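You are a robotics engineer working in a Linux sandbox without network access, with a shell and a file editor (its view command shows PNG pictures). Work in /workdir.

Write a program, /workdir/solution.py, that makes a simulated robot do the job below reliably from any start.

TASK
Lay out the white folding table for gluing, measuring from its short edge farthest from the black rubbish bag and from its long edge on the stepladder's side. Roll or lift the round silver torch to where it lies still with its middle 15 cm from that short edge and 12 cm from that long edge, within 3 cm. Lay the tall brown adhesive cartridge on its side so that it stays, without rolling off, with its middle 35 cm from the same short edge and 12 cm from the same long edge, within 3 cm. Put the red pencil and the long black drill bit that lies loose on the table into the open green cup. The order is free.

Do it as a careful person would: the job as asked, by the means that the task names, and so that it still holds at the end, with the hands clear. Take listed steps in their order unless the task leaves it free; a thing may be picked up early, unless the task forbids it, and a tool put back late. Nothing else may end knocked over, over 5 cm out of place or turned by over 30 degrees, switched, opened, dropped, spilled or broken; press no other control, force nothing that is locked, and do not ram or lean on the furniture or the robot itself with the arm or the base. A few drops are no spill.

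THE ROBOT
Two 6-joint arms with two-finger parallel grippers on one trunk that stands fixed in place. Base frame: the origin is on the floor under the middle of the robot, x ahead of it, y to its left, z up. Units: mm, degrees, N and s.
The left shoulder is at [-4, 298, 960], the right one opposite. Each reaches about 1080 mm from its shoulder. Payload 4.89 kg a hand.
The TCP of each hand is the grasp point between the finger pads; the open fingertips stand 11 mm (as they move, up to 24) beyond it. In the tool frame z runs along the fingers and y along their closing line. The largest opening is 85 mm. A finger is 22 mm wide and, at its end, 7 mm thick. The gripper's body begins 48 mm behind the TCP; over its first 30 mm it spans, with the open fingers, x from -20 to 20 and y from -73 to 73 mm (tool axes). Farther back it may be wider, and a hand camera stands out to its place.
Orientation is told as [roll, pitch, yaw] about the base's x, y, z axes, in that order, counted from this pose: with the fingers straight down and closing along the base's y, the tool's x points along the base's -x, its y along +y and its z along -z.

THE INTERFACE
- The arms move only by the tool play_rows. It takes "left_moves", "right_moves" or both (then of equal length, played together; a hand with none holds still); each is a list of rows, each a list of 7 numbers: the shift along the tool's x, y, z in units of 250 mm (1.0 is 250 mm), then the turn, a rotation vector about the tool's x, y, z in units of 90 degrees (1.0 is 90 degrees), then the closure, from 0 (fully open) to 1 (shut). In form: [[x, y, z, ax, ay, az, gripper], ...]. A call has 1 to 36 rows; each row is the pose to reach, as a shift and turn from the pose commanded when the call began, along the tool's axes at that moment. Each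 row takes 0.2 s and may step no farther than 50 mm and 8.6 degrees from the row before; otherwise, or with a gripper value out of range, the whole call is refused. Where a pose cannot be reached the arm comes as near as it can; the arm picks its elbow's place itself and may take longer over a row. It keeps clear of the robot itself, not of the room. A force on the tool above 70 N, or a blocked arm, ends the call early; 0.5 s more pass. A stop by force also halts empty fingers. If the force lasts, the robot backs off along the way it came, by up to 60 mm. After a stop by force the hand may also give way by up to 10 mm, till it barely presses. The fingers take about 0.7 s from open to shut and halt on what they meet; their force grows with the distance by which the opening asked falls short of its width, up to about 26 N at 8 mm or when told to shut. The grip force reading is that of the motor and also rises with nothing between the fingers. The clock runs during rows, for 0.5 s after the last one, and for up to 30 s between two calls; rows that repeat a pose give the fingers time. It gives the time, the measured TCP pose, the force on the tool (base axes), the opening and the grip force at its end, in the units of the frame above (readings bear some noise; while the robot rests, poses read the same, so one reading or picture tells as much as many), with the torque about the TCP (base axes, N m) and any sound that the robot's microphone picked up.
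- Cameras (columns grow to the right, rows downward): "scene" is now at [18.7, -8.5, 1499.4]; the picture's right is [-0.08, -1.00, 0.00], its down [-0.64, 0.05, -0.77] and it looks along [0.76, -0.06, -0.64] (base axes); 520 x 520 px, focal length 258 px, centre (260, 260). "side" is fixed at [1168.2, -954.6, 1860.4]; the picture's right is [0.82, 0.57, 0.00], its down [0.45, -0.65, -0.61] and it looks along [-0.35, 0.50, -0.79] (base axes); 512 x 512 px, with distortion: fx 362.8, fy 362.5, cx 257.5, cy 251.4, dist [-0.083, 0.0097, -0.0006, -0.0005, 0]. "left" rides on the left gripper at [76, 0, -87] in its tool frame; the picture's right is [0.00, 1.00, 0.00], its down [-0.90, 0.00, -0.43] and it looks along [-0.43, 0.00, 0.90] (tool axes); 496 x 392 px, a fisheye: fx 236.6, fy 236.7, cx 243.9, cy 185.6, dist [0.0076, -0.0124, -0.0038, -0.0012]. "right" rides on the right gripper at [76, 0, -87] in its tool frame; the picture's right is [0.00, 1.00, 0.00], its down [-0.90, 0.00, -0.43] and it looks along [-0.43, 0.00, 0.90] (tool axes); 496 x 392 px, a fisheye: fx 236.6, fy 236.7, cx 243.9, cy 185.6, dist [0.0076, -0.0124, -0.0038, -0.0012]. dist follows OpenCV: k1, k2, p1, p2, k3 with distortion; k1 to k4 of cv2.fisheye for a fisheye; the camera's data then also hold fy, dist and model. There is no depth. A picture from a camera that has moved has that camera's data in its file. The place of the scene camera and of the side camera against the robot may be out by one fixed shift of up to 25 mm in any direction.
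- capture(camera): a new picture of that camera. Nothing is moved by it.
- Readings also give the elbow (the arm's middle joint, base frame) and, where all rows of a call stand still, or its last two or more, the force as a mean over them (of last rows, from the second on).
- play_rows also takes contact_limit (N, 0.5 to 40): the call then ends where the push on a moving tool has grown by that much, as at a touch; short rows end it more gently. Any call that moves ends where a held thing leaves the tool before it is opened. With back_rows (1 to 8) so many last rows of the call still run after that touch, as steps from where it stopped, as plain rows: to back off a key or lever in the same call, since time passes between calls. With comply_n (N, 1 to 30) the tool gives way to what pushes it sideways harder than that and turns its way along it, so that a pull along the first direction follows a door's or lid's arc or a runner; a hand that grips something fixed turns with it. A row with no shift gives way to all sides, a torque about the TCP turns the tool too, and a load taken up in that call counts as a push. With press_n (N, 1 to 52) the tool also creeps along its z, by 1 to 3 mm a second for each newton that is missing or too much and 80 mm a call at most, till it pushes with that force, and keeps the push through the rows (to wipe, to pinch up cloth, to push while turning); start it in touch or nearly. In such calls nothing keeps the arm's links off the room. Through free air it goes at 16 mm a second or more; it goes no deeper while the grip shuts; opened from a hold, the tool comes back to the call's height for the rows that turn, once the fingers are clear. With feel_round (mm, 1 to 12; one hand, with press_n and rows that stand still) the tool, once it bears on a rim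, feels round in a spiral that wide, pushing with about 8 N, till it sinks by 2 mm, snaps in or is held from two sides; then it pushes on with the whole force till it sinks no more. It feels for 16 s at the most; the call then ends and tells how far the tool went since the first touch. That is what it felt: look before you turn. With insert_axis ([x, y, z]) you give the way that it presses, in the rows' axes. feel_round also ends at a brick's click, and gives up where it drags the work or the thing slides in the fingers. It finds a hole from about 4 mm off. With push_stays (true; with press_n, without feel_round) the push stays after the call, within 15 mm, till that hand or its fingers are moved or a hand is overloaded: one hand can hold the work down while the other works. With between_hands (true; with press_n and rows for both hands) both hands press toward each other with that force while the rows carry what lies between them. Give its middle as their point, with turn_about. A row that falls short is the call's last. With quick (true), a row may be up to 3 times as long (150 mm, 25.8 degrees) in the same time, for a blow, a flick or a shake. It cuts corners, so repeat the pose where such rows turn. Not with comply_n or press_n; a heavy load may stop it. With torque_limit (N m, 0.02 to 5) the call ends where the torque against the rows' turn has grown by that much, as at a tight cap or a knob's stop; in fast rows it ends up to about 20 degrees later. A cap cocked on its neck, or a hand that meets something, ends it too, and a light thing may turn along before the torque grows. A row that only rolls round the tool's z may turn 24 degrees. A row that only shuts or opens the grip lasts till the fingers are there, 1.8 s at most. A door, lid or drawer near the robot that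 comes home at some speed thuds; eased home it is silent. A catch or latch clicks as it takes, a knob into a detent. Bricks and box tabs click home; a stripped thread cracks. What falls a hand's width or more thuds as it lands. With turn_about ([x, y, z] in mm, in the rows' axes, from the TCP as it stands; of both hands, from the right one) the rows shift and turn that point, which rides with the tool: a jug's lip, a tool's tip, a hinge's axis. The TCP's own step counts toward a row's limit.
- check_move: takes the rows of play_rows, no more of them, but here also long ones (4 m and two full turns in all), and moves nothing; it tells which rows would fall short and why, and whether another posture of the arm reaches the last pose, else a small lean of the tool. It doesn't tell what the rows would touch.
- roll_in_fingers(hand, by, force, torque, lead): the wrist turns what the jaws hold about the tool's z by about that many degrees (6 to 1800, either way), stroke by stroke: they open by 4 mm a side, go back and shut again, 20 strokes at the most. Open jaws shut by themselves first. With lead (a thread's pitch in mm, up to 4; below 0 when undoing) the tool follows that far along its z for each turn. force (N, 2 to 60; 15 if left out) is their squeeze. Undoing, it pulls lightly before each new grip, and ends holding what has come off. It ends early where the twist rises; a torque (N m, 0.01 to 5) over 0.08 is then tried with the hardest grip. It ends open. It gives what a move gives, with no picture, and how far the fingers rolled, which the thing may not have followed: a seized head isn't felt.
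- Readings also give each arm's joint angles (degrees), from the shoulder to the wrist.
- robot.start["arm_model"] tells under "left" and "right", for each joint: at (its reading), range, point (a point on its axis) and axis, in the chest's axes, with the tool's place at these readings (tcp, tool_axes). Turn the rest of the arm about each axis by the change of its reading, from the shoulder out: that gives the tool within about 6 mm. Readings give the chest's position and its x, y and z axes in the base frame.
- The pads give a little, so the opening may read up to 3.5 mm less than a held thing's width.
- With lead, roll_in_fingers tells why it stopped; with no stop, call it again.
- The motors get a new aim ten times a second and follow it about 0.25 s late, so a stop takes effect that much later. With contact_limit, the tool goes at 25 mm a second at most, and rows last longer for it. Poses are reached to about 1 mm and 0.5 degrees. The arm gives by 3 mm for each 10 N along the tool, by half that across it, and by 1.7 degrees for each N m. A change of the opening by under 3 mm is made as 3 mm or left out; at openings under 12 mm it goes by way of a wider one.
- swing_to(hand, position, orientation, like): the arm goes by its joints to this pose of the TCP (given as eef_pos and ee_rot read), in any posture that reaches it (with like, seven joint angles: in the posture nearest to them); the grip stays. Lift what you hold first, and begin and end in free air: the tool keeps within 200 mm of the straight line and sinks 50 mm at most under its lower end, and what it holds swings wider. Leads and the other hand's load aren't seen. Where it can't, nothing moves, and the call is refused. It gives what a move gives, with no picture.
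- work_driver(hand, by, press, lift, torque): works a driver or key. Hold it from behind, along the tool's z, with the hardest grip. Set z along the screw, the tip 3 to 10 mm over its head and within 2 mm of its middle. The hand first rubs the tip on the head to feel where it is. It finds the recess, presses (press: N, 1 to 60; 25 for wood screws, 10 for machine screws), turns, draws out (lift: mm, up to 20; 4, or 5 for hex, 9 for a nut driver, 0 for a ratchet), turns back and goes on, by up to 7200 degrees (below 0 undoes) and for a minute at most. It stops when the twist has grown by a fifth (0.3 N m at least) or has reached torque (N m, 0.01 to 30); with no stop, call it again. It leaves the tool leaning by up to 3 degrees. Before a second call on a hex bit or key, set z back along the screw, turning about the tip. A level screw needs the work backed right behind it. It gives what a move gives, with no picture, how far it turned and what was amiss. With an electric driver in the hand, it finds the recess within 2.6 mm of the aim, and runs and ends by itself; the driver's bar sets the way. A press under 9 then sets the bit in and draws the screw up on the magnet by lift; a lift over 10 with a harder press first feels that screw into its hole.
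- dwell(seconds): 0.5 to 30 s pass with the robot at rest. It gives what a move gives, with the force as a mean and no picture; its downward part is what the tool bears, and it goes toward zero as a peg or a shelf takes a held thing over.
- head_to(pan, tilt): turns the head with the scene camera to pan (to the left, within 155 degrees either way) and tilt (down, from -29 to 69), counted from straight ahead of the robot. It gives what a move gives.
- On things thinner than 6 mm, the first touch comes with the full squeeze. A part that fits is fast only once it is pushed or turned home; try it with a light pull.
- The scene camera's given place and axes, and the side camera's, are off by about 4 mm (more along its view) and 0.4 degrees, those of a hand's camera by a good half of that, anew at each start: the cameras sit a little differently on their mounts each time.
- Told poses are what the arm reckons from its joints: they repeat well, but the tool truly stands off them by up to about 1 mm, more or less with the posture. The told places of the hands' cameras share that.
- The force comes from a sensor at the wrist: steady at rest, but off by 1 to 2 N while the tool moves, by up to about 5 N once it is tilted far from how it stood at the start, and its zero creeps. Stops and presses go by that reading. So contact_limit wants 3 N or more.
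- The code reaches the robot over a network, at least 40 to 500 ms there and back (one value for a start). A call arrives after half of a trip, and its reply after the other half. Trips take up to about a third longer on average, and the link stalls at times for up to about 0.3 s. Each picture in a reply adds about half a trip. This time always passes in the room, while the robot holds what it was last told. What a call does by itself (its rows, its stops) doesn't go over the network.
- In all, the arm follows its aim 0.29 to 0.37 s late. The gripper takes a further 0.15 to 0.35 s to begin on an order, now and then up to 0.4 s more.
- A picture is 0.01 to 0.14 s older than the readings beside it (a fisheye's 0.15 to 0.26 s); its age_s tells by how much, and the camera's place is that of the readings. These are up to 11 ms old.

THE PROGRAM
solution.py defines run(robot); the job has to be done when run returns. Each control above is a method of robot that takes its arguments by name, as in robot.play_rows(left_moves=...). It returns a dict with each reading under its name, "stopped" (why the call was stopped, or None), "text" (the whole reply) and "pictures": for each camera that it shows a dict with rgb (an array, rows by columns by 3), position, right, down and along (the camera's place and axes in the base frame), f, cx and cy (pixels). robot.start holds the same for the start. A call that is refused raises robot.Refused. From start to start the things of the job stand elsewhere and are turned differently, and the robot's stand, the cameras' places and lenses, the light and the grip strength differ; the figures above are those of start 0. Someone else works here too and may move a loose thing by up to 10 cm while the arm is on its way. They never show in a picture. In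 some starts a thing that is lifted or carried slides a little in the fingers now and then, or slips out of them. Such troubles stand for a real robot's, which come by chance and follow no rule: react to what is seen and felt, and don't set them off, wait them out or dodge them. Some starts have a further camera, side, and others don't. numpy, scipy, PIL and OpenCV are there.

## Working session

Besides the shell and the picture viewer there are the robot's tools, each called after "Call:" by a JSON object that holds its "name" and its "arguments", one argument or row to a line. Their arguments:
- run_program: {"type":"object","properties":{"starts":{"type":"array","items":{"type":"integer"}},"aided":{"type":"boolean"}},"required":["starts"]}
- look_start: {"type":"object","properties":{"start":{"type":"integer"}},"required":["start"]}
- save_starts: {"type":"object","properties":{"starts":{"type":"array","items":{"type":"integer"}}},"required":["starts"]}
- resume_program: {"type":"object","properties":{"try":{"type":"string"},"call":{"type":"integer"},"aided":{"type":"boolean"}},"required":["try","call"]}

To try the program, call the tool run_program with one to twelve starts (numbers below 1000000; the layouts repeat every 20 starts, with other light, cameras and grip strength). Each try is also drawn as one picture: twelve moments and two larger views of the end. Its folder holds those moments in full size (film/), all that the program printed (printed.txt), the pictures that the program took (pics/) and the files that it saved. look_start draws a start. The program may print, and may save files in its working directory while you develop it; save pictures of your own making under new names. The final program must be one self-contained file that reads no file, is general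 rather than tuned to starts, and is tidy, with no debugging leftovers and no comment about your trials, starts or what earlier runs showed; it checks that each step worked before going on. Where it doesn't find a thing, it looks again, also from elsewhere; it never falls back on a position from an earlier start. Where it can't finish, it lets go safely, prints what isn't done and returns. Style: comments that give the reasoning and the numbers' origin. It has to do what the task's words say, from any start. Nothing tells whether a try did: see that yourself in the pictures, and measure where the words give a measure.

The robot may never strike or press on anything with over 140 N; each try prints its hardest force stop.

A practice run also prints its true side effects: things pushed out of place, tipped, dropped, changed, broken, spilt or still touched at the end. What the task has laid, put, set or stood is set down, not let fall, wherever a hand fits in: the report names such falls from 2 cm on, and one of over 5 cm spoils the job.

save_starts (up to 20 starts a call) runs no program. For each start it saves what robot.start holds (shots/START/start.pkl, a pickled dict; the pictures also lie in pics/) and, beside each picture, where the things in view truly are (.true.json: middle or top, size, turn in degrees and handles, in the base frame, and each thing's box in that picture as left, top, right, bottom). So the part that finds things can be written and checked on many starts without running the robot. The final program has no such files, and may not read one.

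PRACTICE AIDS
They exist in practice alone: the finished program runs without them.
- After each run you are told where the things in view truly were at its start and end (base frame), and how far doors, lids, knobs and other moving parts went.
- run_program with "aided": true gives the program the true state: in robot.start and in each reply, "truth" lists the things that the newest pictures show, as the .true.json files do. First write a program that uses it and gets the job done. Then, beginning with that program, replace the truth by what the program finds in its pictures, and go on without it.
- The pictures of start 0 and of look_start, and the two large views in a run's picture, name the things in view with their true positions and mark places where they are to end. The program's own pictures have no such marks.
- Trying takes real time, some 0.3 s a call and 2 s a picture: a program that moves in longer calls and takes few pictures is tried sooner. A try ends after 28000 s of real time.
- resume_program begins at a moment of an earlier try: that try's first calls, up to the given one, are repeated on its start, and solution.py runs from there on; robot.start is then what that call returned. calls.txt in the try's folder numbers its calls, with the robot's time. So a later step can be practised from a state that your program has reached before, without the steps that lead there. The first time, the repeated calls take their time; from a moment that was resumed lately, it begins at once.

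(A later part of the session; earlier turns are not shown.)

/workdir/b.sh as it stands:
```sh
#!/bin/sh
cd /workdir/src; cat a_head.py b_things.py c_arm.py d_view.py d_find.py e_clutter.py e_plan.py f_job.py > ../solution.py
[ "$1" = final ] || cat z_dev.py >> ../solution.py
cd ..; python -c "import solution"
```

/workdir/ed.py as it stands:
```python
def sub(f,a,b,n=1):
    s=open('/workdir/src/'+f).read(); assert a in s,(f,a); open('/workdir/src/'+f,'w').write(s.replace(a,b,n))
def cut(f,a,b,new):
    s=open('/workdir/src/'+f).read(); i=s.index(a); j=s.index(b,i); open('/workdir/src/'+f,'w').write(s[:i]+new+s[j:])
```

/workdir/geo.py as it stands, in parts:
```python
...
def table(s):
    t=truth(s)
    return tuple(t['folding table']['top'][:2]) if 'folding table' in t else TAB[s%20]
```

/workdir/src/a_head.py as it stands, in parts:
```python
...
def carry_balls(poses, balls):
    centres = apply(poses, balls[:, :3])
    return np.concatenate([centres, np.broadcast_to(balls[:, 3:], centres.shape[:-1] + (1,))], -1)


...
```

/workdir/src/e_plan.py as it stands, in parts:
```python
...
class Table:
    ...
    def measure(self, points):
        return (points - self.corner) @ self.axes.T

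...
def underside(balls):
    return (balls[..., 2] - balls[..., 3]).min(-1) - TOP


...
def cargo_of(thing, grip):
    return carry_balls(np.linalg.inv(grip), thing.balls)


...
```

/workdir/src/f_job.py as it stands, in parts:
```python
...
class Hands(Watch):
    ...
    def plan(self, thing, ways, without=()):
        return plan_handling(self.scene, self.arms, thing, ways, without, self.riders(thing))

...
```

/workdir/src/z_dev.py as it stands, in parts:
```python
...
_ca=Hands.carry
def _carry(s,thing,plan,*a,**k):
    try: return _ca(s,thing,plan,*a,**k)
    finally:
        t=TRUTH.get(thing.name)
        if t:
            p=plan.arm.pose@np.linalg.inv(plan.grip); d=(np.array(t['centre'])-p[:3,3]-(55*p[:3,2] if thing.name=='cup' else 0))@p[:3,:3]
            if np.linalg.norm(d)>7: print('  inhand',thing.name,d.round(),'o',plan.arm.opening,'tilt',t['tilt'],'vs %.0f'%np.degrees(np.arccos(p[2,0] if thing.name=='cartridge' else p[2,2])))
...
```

Call:
{"name": "run_program", "arguments": {
  "starts": [100,101,102,103,104,105]
}}

```text
start 100: the program ran to its end; ended at 465 s after 229 calls; force stops 0; side effects: none; picture: runs/022_start100/film.png
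truly, at the start (base frame, mm): torch middle [766.0, 287.0, 902.0], turned 0.0 degrees; folding table top [894.0, -200.0, 880.0], turned -90.0 degrees; adhesive cartridge middle [895.0, -105.0, 1022.0], turned -74.0 degrees; carpenter pencil middle [654.0, -168.0, 883.0], turned 4.0 degrees; green parts cup middle [742.0, -33.0, 935.0], turned -156.0 degrees; twist drill bit middle [625.0, -410.0, 884.0], turned -86.0 degrees
truly, at the end (base frame, mm): torch middle [719.0, 262.0, 902.0], turned 0.0 degrees; folding table top [894.0, -200.0, 880.0], turned -90.0 degrees; adhesive cartridge middle [706.0, 54.0, 904.0], turned 59.0 degrees; carpenter pencil middle [751.0, -64.0, 950.0], turned 58.0 degrees; green parts cup middle [753.0, -61.0, 935.0], turned -167.0 degrees; twist drill bit middle [753.0, -61.0, 900.0], turned -122.0 degrees; impact driver middle [730.0, -550.0, 1018.0], turned 10.0 degrees; impact driver trigger middle [763.0, -544.0, 1025.0], slid to -0.0 (shut 0.0, open 8.0); impact driver chuck middle [809.0, -536.0, 1071.0], turned to 0.0 degrees (shut 0.0, open 360.0); impact driver battery middle [735.0, -549.0, 908.0], turned 10.0 degrees
truly, parts that move: impact driver trigger slides from 0 (shut) to 8 (open) mm: -0 at the start, -0 to -0 on the way, -0 at the end; impact driver chuck turns from 0 (shut) to 360 (open) degrees: 0 at the start, 0 to 0 on the way, 0 at the end; open hinge carton front flap turns from 0 (shut) to 120 (open) degrees: 62 at the start, 61.7 to 62 on the way, 61.7 at the end; impact driver direction switch slides from 0 (shut) to 7 (open) mm: 0 at the start, 0 to 0 on the way, 0 at the end; organizer left latch turns from 0 (shut) to 60 (open) degrees: 0 at the start, 0 to 0 on the way, 0 at the end; open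 hinge carton right flap turns from 0 (shut) to 120 (open) degrees: 92 at the start, 92 to 92 on the way, 92 at the end; impact driver battery release catch turns from 0 (shut) to 14 (open) degrees: -0 at the start, -0 to -0 on the way, -0 at the end; organizer right latch turns from 0 (shut) to 60 (open) degrees: 0 at the start, 0 to 0 on the way, 0 at the end
The table is laid out.

start 101: the program ran to its end; ended at 415 s after 222 calls; force stops 0; side effects: none; picture: runs/022_start101/film.png
truly, at the start (base frame, mm): torch middle [743.0, 338.0, 902.0], turned 0.0 degrees; folding table top [894.0, -200.0, 880.0], turned -90.0 degrees; adhesive cartridge middle [877.0, -115.0, 1022.0], turned -135.0 degrees; carpenter pencil middle [628.0, -19.0, 883.0], turned -105.0 degrees; green parts cup middle [729.0, -50.0, 935.0], turned 92.0 degrees; twist drill bit middle [618.0, -449.0, 884.0], turned 97.0 degrees; cedar shim middle [710.0, -235.0, 884.0], turned 6.0 degrees; cedar shim middle [715.0, -275.0, 884.0], turned 9.0 degrees; lid middle [880.0, -215.0, 1120.0], turned -115.0 degrees
truly, at the end (base frame, mm): torch middle [715.0, 270.0, 902.0], turned -1.0 degrees; folding table top [894.0, -200.0, 880.0], turned -90.0 degrees; adhesive cartridge middle [692.0, 61.0, 903.0], turned -115.0 degrees; carpenter pencil middle [732.0, -47.0, 950.0], turned -132.0 degrees; green parts cup middle [729.0, -50.0, 935.0], turned 92.0 degrees; twist drill bit middle [729.0, -50.0, 900.0], turned 47.0 degrees; impact driver middle [730.0, -550.0, 1018.0], turned 10.0 degrees; impact driver trigger middle [763.0, -544.0, 1025.0], slid to -0.0 (shut 0.0, open 8.0); impact driver chuck middle [809.0, -536.0, 1071.0], turned to 0.0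 degrees (shut 0.0, open 360.0); impact driver battery middle [735.0, -549.0, 908.0], turned 10.0 degrees
truly, parts that move: impact driver chuck turns from 0 (shut) to 360 (open) degrees: 0 at the start, 0 to 0 on the way, 0 at the end; open hinge carton front flap turns from 0 (shut) to 120 (open) degrees: 62 at the start, 61.8 to 62 on the way, 61.8 at the end; impact driver trigger slides from 0 (shut) to 8 (open) mm: -0 at the start, -0 to -0 on the way, -0 at the end; impact driver direction switch slides from 0 (shut) to 7 (open) mm: 0 at the start, 0 to 0 on the way, 0 at the end; open hinge carton right flap turns from 0 (shut) to 120 (open) degrees: 92 at the start, 92 to 92 on the way, 92 at the end; organizer right latch turns from 0 (shut) to 60 (open) degrees: 0 at the start, 0 to 0 on the way, 0 at the end; organizer left latch turns from 0 (shut) to 60 (open) degrees: 0 at the start, 0 to 0 on the way, 0 at the end; impact driver battery release catch turns from 0 (shut) to 14 (open) degrees: -0 at the start, -0 to -0 on the way, -0 at the end
Trying again: the bit slipped out of the fingers.
Trying again: the pencil slipped out of the fingers.
The table is laid out.

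start 102: the program ran to its end; ended at 394 s after 221 calls; force stops 0; side effects: none; picture: runs/022_start102/film.png
truly, at the start (base frame, mm): torch middle [698.0, 420.0, 902.0], turned 0.0 degrees; adhesive cartridge middle [817.0, -9.0, 1022.0], turned 176.0 degrees; carpenter pencil middle [688.0, -64.0, 883.0], turned -20.0 degrees; green parts cup middle [596.0, 53.0, 935.0], turned 5.0 degrees; twist drill bit middle [573.0, -425.0, 884.0], turned 61.0 degrees; cam fitting middle [612.0, 39.0, 890.0], turned 7.0 degrees
truly, at the end (base frame, mm): torch middle [671.0, 364.0, 902.0], turned 1.0 degrees; folding table top [844.0, -100.0, 880.0], turned -90.0 degrees; adhesive cartridge middle [654.0, 157.0, 904.0], turned 56.0 degrees; carpenter pencil middle [610.0, 56.0, 939.0], turned -119.0 degrees; green parts cup middle [596.0, 53.0, 935.0], turned 5.0 degrees; twist drill bit middle [596.0, 53.0, 900.0], turned 140.0 degrees; impact driver middle [680.0, -450.0, 1018.0], turned 10.0 degrees; impact driver direction switch middle [691.0, -452.0, 1039.0], slid to 0.0 (shut 0.0, open 7.0); impact driver trigger middle [713.0, -444.0, 1025.0], slid to -0.0 (shut 0.0, open 8.0); impact driver chuck middle [759.0, -436.0, 1071.0], turned to 0.0 degrees (shut 0.0, open 360.0); impact driver battery middle [685.0, -449.0, 908.0], turned 10.0 degrees; impact driver battery release catch middle [744.0, -439.0, 908.0], turned to -0.0 degrees (shut 0.0, open 14.0)
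truly, parts that move: impact driver direction switch slides from 0 (shut) to 7 (open) mm: 0 at the start, 0 to 0 on the way, 0 at the end; impact driver trigger slides from 0 (shut) to 8 (open) mm: -0 at the start, -0 to -0 on the way, -0 at the end; impact driver chuck turns from 0 (shut) to 360 (open) degrees: 0 at the start, 0 to 0 on the way, 0 at the end; impact driver battery release catch turns from 0 (shut) to 14 (open) degrees: -0 at the start, -0 to -0 on the way, -0 at the end; open hinge carton front flap turns from 0 (shut) to 120 (open) degrees: 62 at the start, 61.8 to 62 on the way, 61.8 at the end; organizer left latch turns from 0 (shut) to 60 (open) degrees: 0 at the start, 0 to 0 on the way, 0 at the end; open hinge carton right flap turns from 0 (shut) to 120 (open) degrees: 92 at the start, 92 to 92 on the way, 92 at the end; organizer right latch turns from 0 (shut) to 60 (open) degrees: 0 at the start, 0 to 0 on the way, 0 at the end
Trying again: the bit slipped out of the fingers.
The table is laid out.

start 103: the program ran to its end; ended at 548 s after 250 calls; force stops 0; side effects: none; picture: runs/022_start103/film.png
truly, at the start (base frame, mm): torch middle [668.0, 228.0, 902.0], turned 0.0 degrees; folding table top [844.0, -200.0, 880.0], turned -90.0 degrees; adhesive cartridge middle [850.0, -101.0, 1022.0], turned -164.0 degrees; carpenter pencil middle [688.0, -164.0, 883.0], turned -20.0 degrees; green parts cup middle [685.0, 1.0, 935.0], turned 180.0 degrees; twist drill bit middle [566.0, -447.0, 884.0], turned 101.0 degrees; lid middle [830.0, -215.0, 1120.0], turned -115.0 degrees; cedar shim middle [660.0, -235.0, 884.0], turned 6.0 degrees; cedar shim middle [665.0, -275.0, 884.0], turned 9.0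 degrees; impact driver middle [680.0, -550.0, 1018.0], turned 10.0 degrees; impact driver direction switch middle [691.0, -552.0, 1039.0], slid to 0.0 (shut 0.0, open 7.0); impact driver trigger middle [713.0, -544.0, 1025.0], slid to -0.0 (shut 0.0, open 8.0); impact driver chuck middle [759.0, -536.0, 1071.0], turned to 0.0 degrees (shut 0.0, open 360.0); plinth clip pack middle [705.0, -390.0, 896.0], turned 22.0 degrees; water bottle middle [830.0, -215.0, 1001.0], turned -115.0 degrees; organizer left latch middle [807.0, -340.0, 957.0], turned to 0.0 degrees (shut 0.0, open 60.0)
truly, at the end (base frame, mm): torch middle [669.0, 264.0, 902.0], turned 0.0 degrees; folding table top [844.0, -200.0, 880.0], turned -90.0 degrees; adhesive cartridge middle [645.0, 64.0, 904.0], turned -10.0 degrees; carpenter pencil middle [721.0, 2.0, 938.0], turned -149.0 degrees; green parts cup middle [715.0, -6.0, 935.0], turned 170.0 degrees; twist drill bit middle [715.0, -6.0, 900.0], turned 125.0 degrees; impact driver middle [680.0, -550.0, 1018.0], turned 10.0 degrees; impact driver trigger middle [713.0, -544.0, 1025.0], slid to -0.0 (shut 0.0, open 8.0); impact driver chuck middle [759.0, -536.0, 1071.0], turned to 0.0 degrees (shut 0.0, open 360.0); impact driver battery middle [685.0, -549.0, 908.0], turned 10.0 degrees; plinth clip pack middle [705.0, -390.0, 896.0], turned 22.0 degrees; impact driver battery release catch middle [744.0, -539.0, 908.0], turned to -0.0 degrees (shut 0.0, open 14.0); organizer right latch middle [802.0, -470.0, 957.0], turned to 0.0 degrees (shut 0.0, open 60.0)
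truly, parts that move: impact driver direction switch slides from 0 (shut) to 7 (open) mm: 0 at the start, 0 to 0 on the way, 0 at the end; impact driver trigger slides from 0 (shut) to 8 (open) mm: -0 at the start, -0 to -0 on the way, -0 at the end; impact driver chuck turns from 0 (shut) to 360 (open) degrees: 0 at the start, 0 to 0 on the way, 0 at the end; organizer left latch turns from 0 (shut) to 60 (open) degrees: 0 at the start, 0 to 0 on the way, 0 at the end; impact driver battery release catch turns from 0 (shut) to 14 (open) degrees: -0 at the start, -0 to -0 on the way, -0 at the end; organizer right latch turns from 0 (shut) to 60 (open) degrees: 0 at the start, 0 to 0 on the way, 0 at the end; open hinge carton front flap turns from 0 (shut) to 120 (open) degrees: 62 at the start, 61.7 to 62 on the way, 61.7 at the end; open hinge carton right flap turns from 0 (shut) to 120 (open) degrees: 92 at the start, 92 to 92 on the way, 92 at the end
Trying again: the pencil slipped out of the fingers.
The table is laid out.

start 104: the program ran to its end; ended at 531 s after 247 calls; force stops 0; side effects: none; picture: runs/022_start104/film.png
truly, at the start (base frame, mm): torch middle [668.0, 360.0, 902.0], turned 0.0 degrees; adhesive cartridge middle [778.0, -111.0, 1022.0], turned 115.0 degrees; carpenter pencil middle [641.0, -183.0, 883.0], turned -176.0 degrees; green parts cup middle [603.0, 43.0, 935.0], turned -89.0 degrees; twist drill bit middle [575.0, -410.0, 884.0], turned -86.0 degrees; cam fitting middle [619.0, 28.0, 890.0], turned -92.0 degrees; hinge pack middle [810.0, 125.0, 919.0], turned 9.0 degrees
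truly, at the end (base frame, mm): torch middle [670.0, 265.0, 902.0], turned 0.0 degrees; folding table top [844.0, -200.0, 880.0], turned -90.0 degrees; adhesive cartridge middle [668.0, 59.0, 903.0], turned 30.0 degrees; carpenter pencil middle [588.0, 8.0, 932.0], turned -133.0 degrees; green parts cup middle [590.0, 10.0, 935.0], turned -88.0 degrees; twist drill bit middle [590.0, 10.0, 900.0], turned -43.0 degrees; impact driver middle [680.0, -550.0, 1018.0], turned 10.0 degrees; impact driver direction switch middle [691.0, -552.0, 1039.0], slid to 0.0 (shut 0.0, open 7.0); impact driver trigger middle [713.0, -544.0, 1025.0], slid to -0.0 (shut 0.0, open 8.0); impact driver chuck middle [759.0, -536.0, 1071.0], turned to 0.0 degrees (shut 0.0, open 360.0); impact driver battery middle [685.0, -549.0, 908.0], turned 10.0 degrees; plinth clip pack middle [705.0, -390.0, 896.0], turned 22.0 degrees; impact driver battery release catch middle [744.0, -539.0, 908.0], turned to -0.0 degrees (shut 0.0, open 14.0); organizer right latch middle [802.0, -469.0, 957.0], turned to 0.0 degrees (shut 0.0, open 60.0)
truly, parts that move: impact driver direction switch slides from 0 (shut) to 7 (open) mm: 0 at the start, 0 to 0 on the way, 0 at the end; impact driver trigger slides from 0 (shut) to 8 (open) mm: -0 at the start, -0 to -0 on the way, -0 at the end; impact driver chuck turns from 0 (shut) to 360 (open) degrees: 0 at the start, 0 to 0 on the way, 0 at the end; impact driver battery release catch turns from 0 (shut) to 14 (open) degrees: -0 at the start, -0 to -0 on the way, -0 at the end; organizer right latch turns from 0 (shut) to 60 (open) degrees: 0 at the start, 0 to 0 on the way, 0 at the end; open hinge carton front flap turns from 0 (shut) to 120 (open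) degrees: 62 at the start, 61.8 to 62 on the way, 61.8 at the end; organizer left latch turns from 0 (shut) to 60 (open) degrees: 0 at the start, 0 to 0 on the way, 0 at the end; open hinge carton right flap turns from 0 (shut) to 120 (open) degrees: 92 at the start, 92 to 92 on the way, 92 at the end
Trying again: the bit is not where it was.
The table is laid out.

start 105: the program ran to its end; ended at 465 s after 230 calls; force stops 0; side effects: manual was pushed out of place; picture: runs/022_start105/film.png
truly, at the start (base frame, mm): torch middle [754.0, 258.0, 902.0], turned 0.0 degrees; folding table top [894.0, -200.0, 880.0], turned -90.0 degrees; adhesive cartridge middle [918.0, -114.0, 1022.0], turned 88.0 degrees; carpenter pencil middle [690.0, -177.0, 883.0], turned 3.0 degrees; green parts cup middle [689.0, -14.0, 935.0], turned 86.0 degrees; twist drill bit middle [625.0, -410.0, 884.0], turned -86.0 degrees
truly, at the end (base frame, mm): torch middle [721.0, 260.0, 902.0], turned 0.0 degrees; folding table top [894.0, -200.0, 880.0], turned -90.0 degrees; adhesive cartridge middle [703.0, 52.0, 903.0], turned 55.0 degrees; carpenter pencil middle [673.0, -43.0, 950.0], turned 131.0 degrees; green parts cup middle [672.0, -40.0, 935.0], turned 86.0 degrees; twist drill bit middle [672.0, -41.0, 900.0], turned -49.0 degrees; impact driver middle [730.0, -550.0, 1018.0], turned 10.0 degrees; impact driver direction switch middle [741.0, -552.0, 1039.0], slid to 0.0 (shut 0.0, open 7.0); impact driver trigger middle [763.0, -544.0, 1025.0], slid to -0.0 (shut 0.0, open 8.0); impact driver chuck middle [809.0, -536.0, 1071.0], turned to 0.0 degrees (shut 0.0, open 360.0); impact driver battery middle [735.0, -549.0, 908.0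], turned 10.0 degrees
truly, parts that move: impact driver direction switch slides from 0 (shut) to 7 (open) mm: 0 at the start, 0 to 0 on the way, 0 at the end; impact driver trigger slides from 0 (shut) to 8 (open) mm: -0 at the start, -0 to -0 on the way, -0 at the end; impact driver chuck turns from 0 (shut) to 360 (open) degrees: 0 at the start, 0 to 0 on the way, 0 at the end; open hinge carton front flap turns from 0 (shut) to 120 (open) degrees: 62 at the start, 61.8 to 62 on the way, 61.8 at the end; open hinge carton right flap turns from 0 (shut) to 120 (open) degrees: 92 at the start, 92 to 92 on the way, 92 at the end; impact driver battery release catch turns from 0 (shut) to 14 (open) degrees: -0 at the start, -0 to -0 on the way, -0 at the end; organizer right latch turns from 0 (shut) to 60 (open) degrees: 0 at the start, 0 to 0 on the way, 0 at the end; organizer left latch turns from 0 (shut) to 60 (open) degrees: 0 at the start, 0 to 0 on the way, 0 at the end
The table is laid out.
```

```bash
cd /workdir && ls runs/022_start105 runs/022_start105/film; ls runs/022_start105/pics | grep png | tr '\n' ' '; head -5 runs/022_start105/calls.txt; wc -l runs/022_start105/calls.txt; cat runs/022_start105/printed.txt
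```

```text
runs/022_start105:
calls.txt
film
film.png
pics
printed.txt
solution.py

runs/022_start105/film:
00_0s.png
01_19s.png
02_45s.png
03_64s.png
04_82s.png
05_140s.png
06_167s.png
07_213s.png
08_254s.png
09_306s.png
10_399s.png
11_465s.png
000_left.png 000_right.png 000_scene.png 000_side.png 002_left.png 005_right.png 007_left.png 010_left.png 012_left.png 014_left.png 017_left.png 019_left.png 021_left.png 024_left.png 026_left.png 028_left.png 031_left.png 033_left.png 035_left.png 038_left.png 040_left.png 042_left.png 045_left.png 047_left.png 051_right.png 054_right.png 056_right.png 058_right.png 061_right.png 063_right.png 065_right.png 068_right.png 070_right.png 072_right.png 075_right.png 077_right.png 080_right.png 082_right.png 084_right.png 087_right.png 089_right.png 091_right.png 094_right.png 096_right.png 098_right.png 101_right.png 103_right.png 105_right.png 109_left.png 112_left.png 114_left.png 124_left.png 126_left.png 128_left.png 132_right.png 134_right.png 137_right.png 141_right.png 145_right.png 150_right.png 152_right.png 155_right.png 157_right.png 160_right.png 162_right.png 167_right.png 171_right.png 176_right.png 178_right.png 180_right.png 183_right.png 185_right.png 187_right.png 196_right.png 198_right.png 200_right.png 204_left.png 206_left.png 208_left.png 218_left.png 220_left.png 223_left.png 227_right.png 229_right.png 232_right.png 240_right.png 242_right.png 245_right.png 247_right.png 249_right.png 251_right.png 254_left.png 257_left.png 259_left.png 261_left.png 263_left.png 265_left.png 1 3.3 s play_rows
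2 3.6 s capture
3 6.8 s play_rows
4 7.1 s capture
5 10.3 s play_rows
230 runs/022_start105/calls.txt
The table is laid out.
```

View /workdir/runs/022_start105/film.png

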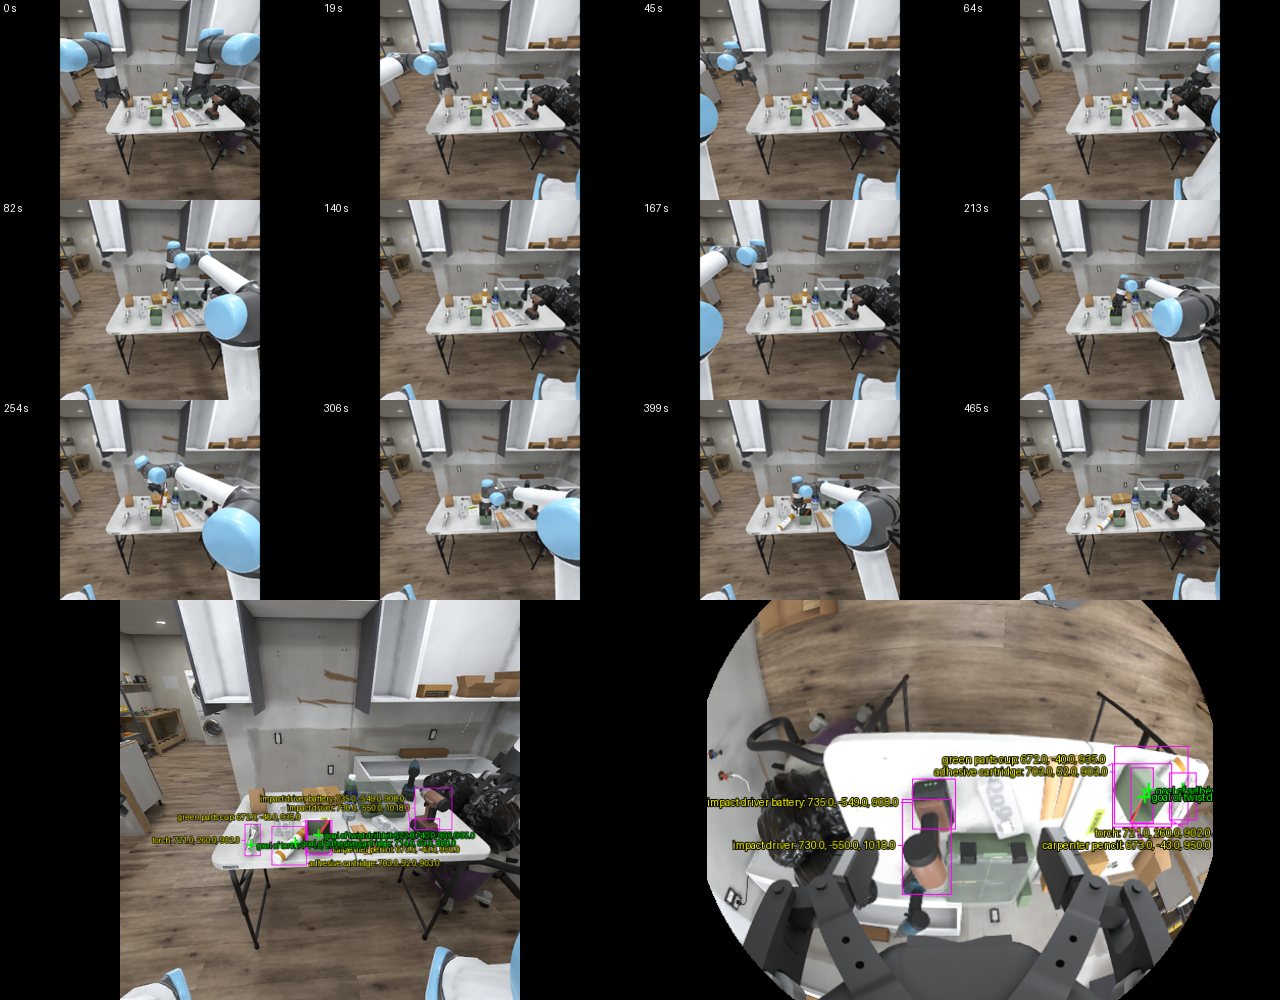

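```bash
cd /workdir && cat > mp.py <<'E'
import cv2,numpy as np,sys,glob
run=sys.argv[1]; ims=[]
for n in sys.argv[2:]:
    f=glob.glob(f'runs/{run}/pics/{int(n):03d}_*.png')[0]; im=cv2.imread(f)[:330,20:470].copy(); cv2.putText(im,n,(5,20),0,.7,(0,255,255),2); ims.append(im)
while len(ims)%4: ims.append(ims[0]*0)
cv2.imwrite('v/a.png',np.vstack([np.hstack(ims[i:i+4]) for i in range(0,len(ims),4)]))
E
python mp.py 022_start105 178 198 204 220 223 227 242 249
```

```text
(no output)
```

View /workdir/v/a.png

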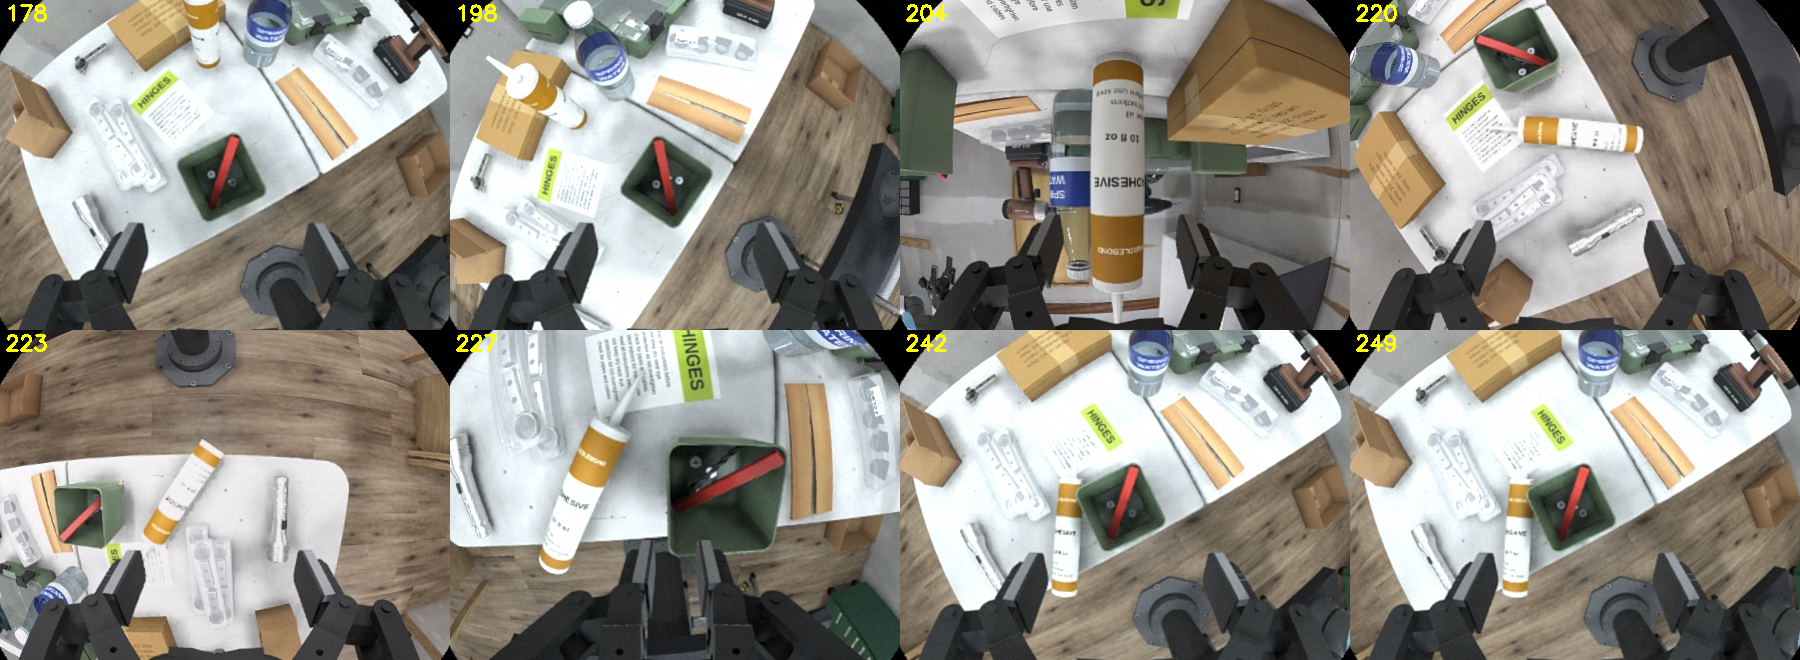

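```bash
cd /workdir && python - <<'E'
from ed import *
sub('z_dev.py','''    try: return _ca(s,thing,plan,*a,**k)
''','''    if a[0]==plan.arm.play and len(a[1]):
        b=carry_balls(np.array(a[1]),cargo_of(thing,plan.grip)); print('  route',thing.name,'under',underside(b).round().astype(int).tolist())
        if thing.name=='cartridge': print('  route base',s.scene.table.measure(b[:,0,:3])[::2,:2].round().astype(int).tolist())
    try: return _ca(s,thing,plan,*a,**k)
''')
E
./b.sh; sed -n 175,200p runs/022_start105/calls.txt | tr '\n' ';'
```

```text
175 342.1 s capture;176 345.4 s play_rows;177 345.7 s capture;178 348.1 s play_rows;179 356.6 s play_rows;180 359.0 s play_rows;181 361.3 s play_rows;182 363.3 s play_rows;183 365.4 s play_rows;184 367.3 s play_rows;185 370.9 s play_rows;186 371.2 s capture;187 373.8 s play_rows;188 374.1 s capture;189 377.5 s play_rows;190 377.8 s capture;191 384.4 s play_rows;192 389.8 s play_rows;193 391.6 s play_rows;194 391.9 s capture;195 395.1 s play_rows;196 395.4 s capture;197 398.6 s play_rows;198 398.9 s capture;199 401.3 s play_rows;200 405.2 s play_rows;
```

Call:
{"name": "run_program", "arguments": {
  "starts": [105],
  "aided": true
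}}

```text
start 105: the program ran to its end; ended at 606 s after 276 calls; force stops 0; side effects: manual was pushed out of place; picture: runs/023_start105/film.png
truly, at the start (base frame, mm): torch middle [754.0, 258.0, 902.0], turned 0.0 degrees; folding table top [894.0, -200.0, 880.0], turned -90.0 degrees; adhesive cartridge middle [918.0, -114.0, 1022.0], turned 88.0 degrees; carpenter pencil middle [690.0, -177.0, 883.0], turned 3.0 degrees; green parts cup middle [689.0, -14.0, 935.0], turned 86.0 degrees; twist drill bit middle [625.0, -410.0, 884.0], turned -86.0 degrees
truly, at the end (base frame, mm): torch middle [719.0, 261.0, 902.0], turned 0.0 degrees; folding table top [894.0, -200.0, 880.0], turned -90.0 degrees; adhesive cartridge middle [712.0, 53.0, 904.0], turned 55.0 degrees; carpenter pencil middle [676.0, -39.0, 950.0], turned 131.0 degrees; green parts cup middle [674.0, -37.0, 935.0], turned 86.0 degrees; twist drill bit middle [674.0, -37.0, 900.0], turned -49.0 degrees; impact driver middle [730.0, -550.0, 1018.0], turned 10.0 degrees; impact driver direction switch middle [741.0, -552.0, 1039.0], slid to 0.0 (shut 0.0, open 7.0); impact driver trigger middle [763.0, -544.0, 1025.0], slid to -0.0 (shut 0.0, open 8.0); impact driver chuck middle [809.0, -536.0, 1071.0], turned to 0.0 degrees (shut 0.0, open 360.0); impact driver battery middle [735.0, -549.0, 908.0], turned 10.0 degrees
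truly, parts that move: impact driver direction switch slides from 0 (shut) to 7 (open) mm: 0 at the start, 0 to 0 on the way, 0 at the end; impact driver trigger slides from 0 (shut) to 8 (open) mm: -0 at the start, -0 to -0 on the way, -0 at the end; impact driver chuck turns from 0 (shut) to 360 (open) degrees: 0 at the start, 0 to 0 on the way, 0 at the end; open hinge carton front flap turns from 0 (shut) to 120 (open) degrees: 62 at the start, 61.7 to 62 on the way, 61.7 at the end; open hinge carton right flap turns from 0 (shut) to 120 (open) degrees: 92 at the start, 92 to 92 on the way, 92 at the end; impact driver battery release catch turns from 0 (shut) to 14 (open) degrees: -0 at the start, -0 to -0 on the way, -0 at the end; organizer right latch turns from 0 (shut) to 60 (open) degrees: 0 at the start, 0 to 0 on the way, 0 at the end; organizer left latch turns from 0 (shut) to 60 (open) degrees: 0 at the start, 0 to 0 on the way, 0 at the end
Trying again: the cartridge slipped out of the fingers.
Trying again: the right hand did not get to where it was sent.
Trying again: the cartridge slipped out of the fingers.
Trying again: the cartridge slipped out of the fingers.
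The table is laid out.
```

```bash
cd /workdir; awk '/HANDLE cartridge/{n++} n>=1' runs/023_start105/log.txt | grep -v 'capture\|cedar\|moved hinge [pm]\|moved cam\|recheck' | cut -c1-230 | head -120
```

```text
HANDLE cartridge left cost 49
   #171 334.1 right 20r [457.2, -504.3, 1236.9] [-0.1, -15.0, 0.5] F [0.8, 0.6, 0.9] o 85.2   
   #172 340.0 left 24r [902.5, -18.5, 1033.1] [0.1, -64.8, -80.2] F [0.5, 1.4, -0.2] o 66.5   
  glance cartridge r 1.00 s 1.00 d 6 0 at [ 915. -120. 1022.] yaw 0 ERR -3 -6 0
   #174 343.8 left 5r [906.6, -67.0, 1013.1] [-0.4, -65.2, -79.7] F [0.6, 1.4, 0.1] o 66.5 5  
  glance cartridge r 0.63 s 0.55 d 0 0 at [ 920. -116. 1022.] yaw 0 ERR 2 -2 0
   #176 347.4 left 5r [919.1, -107.8, 991.1] [-0.3, -65.2, -79.4] F [0.0, 1.3, 0.2] o 66.5 5  
  glance cartridge r 0.09 s 0.07 d 0 0 at [ 920. -116. 1022.] yaw 0 ERR 2 -2 0
   #178 350.8 left 3r [918.9, -108.1, 991.6] [-0.2, -65.0, -79.5] F [-0.2, 0.1, 0.1] o 46.8   
  route cartridge under [9, 9, 6, 3, 1, -1, -2, -2, -2, -2, -1, 0, 2, 4, 6, 9, 9, 13, 17, 22, 26, 31, 36, 40, 40, 39, 39]
  route base [[328, 521], [304, 504], [258, 470], [211, 436], [166, 403], [121, 371], [78, 339], [37, 308], [17, 293], [11, 289], [8, 287], [7, 286], [7, 286], [7, 286]]
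   #179 355.6 left 27r [745.7, 28.0, 978.3] [-19.1, -21.4, -44.7] F [-0.5, 0.6, -0.7] o 0.0  STOP stopped in row 13 (left hand): the held thing left the tool; 
      moved cartridge [918.0, -114.0, 1022.0] -> [817.0, -82.0, 904.0] 45.0 90
      moved hinge leaflet [870.0, 5.0, 880.0] -> [794.0, -19.0, 880.0] None None
   #180 358.8 left 4r [745.4, 28.1, 1028.4] [-19.1, -21.3, -44.9] F [-0.9, 0.8, -0.8] o 0.0 5  
  inhand cartridge [ -33.   27. -171.] o 0.0 tilt 90 vs 45
Trying again: the cartridge slipped out of the fingers.
   #181 363.4 left 18r [649.0, -105.0, 1220.4] [0.1, 25.2, -149.9] F [0.8, -1.2, 0.7] o 84.8   
   #183 366.3 left 7r [728.9, -6.3, 1218.8] [-0.2, 24.8, -150.0] F [1.2, -1.4, 1.2] o 84.8   
   #185 369.2 left 7r [660.6, 81.8, 1220.0] [0.1, 24.9, -120.1] F [1.0, -1.3, 0.9] o 84.8   
  locate cartridge 3 q 0.75  at [815. -80. 904.] yaw -45 ERR -2 2 -0
  plan cartridge right cost 77 grip [-26.  -0.   8.] [-0.42  0.   -0.91] toolz [-0.3   0.3  -0.91] put [116. 358.  24.] [ 0.82 -0.57  0.  ] toolz [-0.35  0.24 -0.91] 2.5s
  plan cartridge right cost 45 grip [-30.  -0.   9.] [-0.  0. -1.] toolz [-0.  0. -1.] put [116. 358.  24.] [ 0.82 -0.57  0.  ] toolz [-0.  0. -1.] 3.1s
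HANDLE cartridge right cost 77
   #187 384.9 left 20r [454.2, 503.4, 1234.6] [-0.1, -15.3, 0.4] F [0.5, -0.4, 1.0] o 84.8   
   #188 391.7 right 24r [800.2, -64.4, 1000.4] [0.0, 24.9, -45.7] F [-0.3, -0.6, 0.5] o 67.2   
Trying again: the right hand did not get to where it was sent.
  plan cartridge right cost 77 grip [-26.  -0.   8.] [-0.42  0.   -0.91] toolz [-0.3   0.3  -0.91] put [116. 358.  24.] [ 0.82 -0.57  0.  ] toolz [-0.35  0.24 -0.91] 2.5s
  plan cartridge right cost 45 grip [-30.  -0.   9.] [-0.  0. -1.] toolz [-0.  0. -1.] put [116. 358.  24.] [ 0.82 -0.57  0.  ] toolz [-0.  0. -1.] 3.1s
HANDLE cartridge right cost 77
   #189 403.7 right 4r [795.6, -61.6, 1001.3] [0.0, 24.8, -44.8] F [-0.1, -0.5, 0.7] o 67.2   
  glance cartridge r 0.54 s 0.82 d 0 0 at [815. -80. 904.] yaw -45 ERR -2 2 -0
   #191 407.2 right 4r [795.9, -61.5, 956.7] [0.0, 24.8, -44.8] F [-0.4, -0.7, 0.7] o 67.2 5  
  glance cartridge r 0.47 s 0.69 d 0 0 at [815. -80. 904.] yaw -45 ERR -2 2 -0
   #193 410.8 right 5r [795.6, -61.0, 911.6] [-0.1, 25.4, -45.3] F [-0.7, -0.1, 1.4] o 67.2 5  
  glance cartridge r 0.51 s 0.42 d 0 0 at [815. -80. 904.] yaw -45 ERR -2 2 -0
   #195 414.1 right 3r [795.5, -61.1, 911.6] [-0.1, 25.4, -45.3] F [-1.0, -0.7, 0.8] o 46.8   
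  route cartridge under [18, 38, 38, 51, 64, 78, 91, 104, 104, 99, 95, 90, 85, 80, 80, 60, 39, 39]
  route base [[126, 397], [126, 397], [112, 370], [97, 343], [89, 330], [56, 312], [24, 294], [7, 286], [7, 286]]
   #196 418.4 right 18r [774.4, -13.9, 994.2] [0.0, 25.0, -43.4] F [-1.1, -1.2, 0.4] o 0.0  STOP stopped in row 7 (right hand): the held thing left the tool; 
      moved cartridge [817.0, -82.0, 904.0] -> [816.0, -78.0, 904.0] 44.0 90
   #197 421.6 right 4r [774.3, -14.6, 1044.0] [0.2, 25.0, -43.4] F [-0.4, -0.1, 0.0] o 0.0 5  
  inhand cartridge [  48.  -18. -132.] o 0.0 tilt 90 vs 90
Trying again: the cartridge slipped out of the fingers.
   #198 424.6 right 10r [720.1, -159.1, 1220.3] [0.0, 25.0, -59.9] F [-0.6, -0.8, 0.7] o 85.2   
   #200 427.5 right 7r [783.4, -64.0, 1219.8] [-0.3, 24.9, -90.1] F [0.5, -0.6, 0.3] o 85.2   
   #202 430.3 right 6r [703.7, 8.1, 1219.8] [0.4, 10.0, -90.1] F [-0.1, -0.8, 1.2] o 85.2   
  locate cartridge 3 q 0.83  at [817. -81. 904.] yaw -45 ERR 1 -3 1
  plan cartridge right cost 69 grip [-26.  -0.   8.] [-0.42  0.   -0.91] toolz [-0.3   0.3  -0.91] put [116. 358.  24.] [ 0.82 -0.57  0.  ] toolz [-0.35  0.24 -0.91] 2.5s
  plan cartridge right cost 45 grip [-30.  -0.   9.] [-0.  0. -1.] toolz [-0.  0. -1.] put [116. 358.  24.] [ 0.82 -0.57  0.  ] toolz [-0.  0. -1.] 3.0s
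HANDLE cartridge right cost 69
   #204 444.5 right 10r [798.0, -61.9, 1000.5] [-0.2, 25.4, -45.4] F [-0.8, -0.6, 1.0] o 66.5   
  glance cartridge r 0.91 s 0.82 d 2 0 at [817. -79. 904.] yaw -45 ERR 1 -1 1
   #206 448.0 right 4r [798.7, -60.6, 956.7] [0.1, 25.0, -45.3] F [-1.0, -1.5, 1.0] o 66.5 5  
  glance cartridge r 0.78 s 0.69 d 0 0 at [817. -81. 904.] yaw -45 ERR 1 -3 1
   #208 451.5 right 5r [799.0, -62.1, 911.7] [-0.3, 24.7, -46.0] F [-0.5, -1.2, 0.9] o 66.5 5  
  glance cartridge r 0.60 s 0.42 d 0 0 at [817. -81. 904.] yaw -45 ERR 1 -3 1
   #210 454.2 right 3r [799.0, -62.2, 911.7] [-0.3, 24.6, -45.9] F [-1.1, -1.7, 0.5] o 47.2   
  route cartridge under [18, 38, 38, 51, 64, 77, 91, 104, 104, 99, 95, 90, 85, 80, 80, 60, 39, 39]
  route base [[131, 397], [131, 397], [115, 370], [100, 343], [92, 330], [58, 312], [24, 294], [7, 286], [7, 286]]
   #211 458.5 right 18r [780.3, -23.6, 986.9] [0.1, 24.4, -44.0] F [-0.4, -1.1, 0.7] o 36.5  STOP stopped in row 6 (right hand): the held thing left the tool; 
      moved cartridge [816.0, -78.0, 904.0] -> [843.0, -50.0, 904.0] 43.0 90
  inhand cartridge [ 36.  24. -76.] o 36.5 tilt 90 vs 89
   #212 460.0 right 2r [778.4, -18.9, 990.1] [0.0, 24.5, -44.0] F [0.0, -1.5, 0.7] o 0.0   
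   #213 463.2 right 4r [778.1, -18.7, 1039.9] [0.1, 24.5, -44.0] F [-0.7, -1.4, 0.5] o 0.0 5  
  inhand cartridge [  41.   22. -129.] o 0.0 tilt 90 vs 90
Trying again: the cartridge slipped out of the fingers.
   #214 466.2 right 10r [725.5, -164.8, 1220.8] [-0.6, 25.1, -60.5] F [-0.4, -0.2, 1.1] o 85.2   
   #216 469.1 right 7r [786.3, -68.4, 1220.5] [-0.1, 25.1, -89.7] F [-0.1, -0.9, 1.1] o 85.2   
   #218 471.9 right 6r [707.7, 2.9, 1219.5] [0.5, 9.8, -90.2] F [0.1, -0.6, 1.3] o 85.2   
  locate cartridge 3 q 0.85  at [844. -53. 904.] yaw -47 ERR 1 -3 0
  plan cartridge right cost 47 grip [-30.  -0.   9.] [-0.  0. -1.] toolz [-0.  0. -1.] put [116. 358.  24.] [ 0.82 -0.57  0.  ] toolz [-0.  0. -1.] 3.1s
HANDLE cartridge right cost 47
   #220 485.0 right 25r [789.2, -24.6, 1081.4] [1.1, -2.6, 66.5] F [-0.6, -1.2, 1.1] o 66.5   
   #221 488.4 right 12r [823.3, -31.3, 1002.1] [-0.1, -0.2, 133.4] F [-0.1, -1.1, 1.1] o 66.5   
  glance cartridge r 0.93 s 1.00 d 2 0 at [843. -52. 904.] yaw -47 ERR 0 -2 -0
   #223 491.9 right 4r [823.1, -29.5, 957.0] [-0.1, -0.2, 132.4] F [-0.5, -1.2, 0.8] o 66.5 5  
  glance cartridge r 0.91 s 0.88 d 3 0 at [843. -52. 904.] yaw -47 ERR -0 -2 0
   #225 495.5 right 4r [822.8, -29.8, 912.4] [0.3, 0.1, 132.9] F [-0.1, -1.1, 1.0] o 66.5 5  
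  glance cartridge r 0.87 s 0.69 d 0 0 at [844. -53. 904.] yaw -47 ERR 1 -3 0
   #227 498.9 right 3r [822.6, -30.0, 912.2] [0.2, 0.2, 132.9] F [-0.6, -1.3, 0.4] o 46.5   
  route cartridge under [21, 42, 64, 64, 65, 66, 67, 67, 63, 58, 54, 49, 44, 40, 40, 39, 39]
  route base [[158, 366], [158, 366], [149, 349], [131, 317], [110, 312], [69, 301], [28, 291], [7, 286], [7, 286]]
   #228 505.0 right 17r [687.8, 69.2, 951.7] [-0.2, 0.0, 145.3] F [-0.5, -1.2, -3.3] o 46.5   
      moved cartridge [843.0, -50.0, 904.0] -> [711.0, 53.0, 943.0] 55.0 90
   #229 507.5 right 4r [688.0, 69.1, 921.1] [-0.1, 0.0, 144.8] F [-0.6, -1.4, -3.1] o 46.5 5  
      moved cartridge [711.0, 53.0, 943.0] -> [712.0, 53.0, 912.0] 55.0 90
   #230 509.8 right 8r [688.2, 69.4, 912.4] [0.1, 0.2, 145.1] F [-0.9, -0.9, -2.0] o 46.5 3 STOP stopped in row 8 (right hand): the force on the tool changed 
      moved cartridge [712.0, 53.0, 912.0] -> [712.0, 53.0, 903.0] 55.0 90
   #231 511.8 right 3r [688.3, 69.4, 912.4] [0.1, 0.2, 145.1] F [-0.4, -1.0, 1.4] o 58.8   
   #232 513.9 right 6r [688.4, 69.4, 982.5] [0.1, 0.2, 145.1] F [-0.5, -1.2, 0.6] o 58.8   
   #233 517.1 right 11r [598.4, 12.4, 1219.9] [-0.2, 10.2, 89.9] F [-0.9, -1.1, 0.6] o 85.2   
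   #235 521.0 right 12r [651.2, 68.3, 1219.9] [-0.1, 25.0, 150.1] F [-0.5, -1.2, 0.4] o 85.2   
   #237 523.9 right 7r [571.7, 167.8, 1220.1] [0.0, 24.7, 150.2] F [-0.2, -1.4, 1.0] o 85.2   
  locate cartridge 3 q 0.88  at [713.  52. 904.] yaw -35 ERR 1 -1 0
  plan cup right cost 12 grip [ 51.  -0. 114.] [-0.07  0.   -1.  ] toolz [-0.   -0.07 -1.  ] put [ 80. 447.   0.] [0.07 1.   0.  ] toolz [-0.   -0.07 -1.  ] 1.5s
HANDLE cup right cost 12
   #239 530.2 right 11r [693.6, -36.9, 1085.2] [4.0, -0.2, 175.6] F [-1.1, -0.7, 0.7] o 23.2   
  glance cup r 0.82 s 0.96 d 3 1 at [690. -91. 880.] yaw 87 ERR 1 -2 1
   #241 533.7 right 5r [692.3, -38.9, 1038.9] [4.0, 0.3, 176.6] F [-0.7, -0.8, 1.2] o 23.2 5  
  glance cup r 0.74 s 0.89 d 3 0 at [690. -90. 880.] yaw 86 ERR 1 -1 -0
   #243 537.2 right 4r [693.4, -39.2, 994.3] [3.6, 0.3, 176.1] F [-1.0, -1.0, 1.0] o 23.2 5  
  glance cup r 0.75 s 0.84 d 2 2 at [691. -90. 880.] yaw 84 ERR 2 -1 -2
   #245 540.0 right 3r [693.5, -39.1, 994.5] [3.4, -0.2, 176.1] F [-1.0, -0.6, 1.1] o 2.8   
  route cup under [5, 5, 5, 5, 6, 6, 6, 6]
   #246 543.9 right 8r [679.1, 14.8, 1000.2] [4.3, 0.0, 175.7] F [-0.2, -1.9, 3.0] o 2.8   
      moved pencil [694.0, -90.0, 950.0] -> [677.0, -40.0, 951.0] 131.0 38
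      moved cup [691.0, -87.0, 935.0] -> [675.0, -38.0, 936.0] 86.0 2
      moved bit [691.0, -87.0, 900.0] -> [675.0, -39.0, 901.0] -49.0 2
   #247 545.2 right 2r [678.1, 14.7, 1000.7] [3.6, 0.0, 176.2] F [-1.1, -0.9, -0.2] o 2.8 5  
   #248 546.9 right 7r [678.3, 14.7, 1000.3] [3.7, -0.1, 176.2] F [-0.8, -1.2, 1.6] o 2.8 3 STOP stopped in row 4 (right hand): the force on the tool changed 
   #249 548.9 right 3r [678.3, 14.8, 1000.3] [4.2, 0.0, 175.7] F [-1.0, -1.0, 1.2] o 14.8   
   #250 551.0 right 6r [678.1, 14.9, 1070.7] [4.1, 0.1, 175.8] F [-0.7, -1.2, 0.7] o 14.8   
   #251 554.0 right 10r [551.0, -121.4, 1218.8] [-0.3, 25.1, 149.8] F [-0.7, -1.0, 0.8] o 85.2   
   #253 557.0 right 7r [630.8, -19.3, 1219.4] [0.3, 25.0, 150.3] F [-0.1, -0.7, 0.6] o 85.2   
   #255 559.9 right 7r [550.8, 80.1, 1220.7] [-0.3, 24.8, 150.1] F [-0.4, -0.9, 1.2] o 85.2   
  locate cup 3 q 0.78  at [672. -37. 880.] yaw 86 ERR -2 -0 0
  incup pencil at [677. -39. 951.] yaw -46 ERR 1 -0 3 [0.7  0.71 0.58]
   #257 564.0 right 8r [564.9, -109.2, 1220.9] [0.2, 25.3, 119.9] F [-1.2, -0.7, 1.1] o 85.2   
   #259 566.9 right 7r [635.1, -21.0, 1219.6] [-0.1, 25.0, 150.0] F [-0.4, -0.7, 1.1] o 85.2   
```

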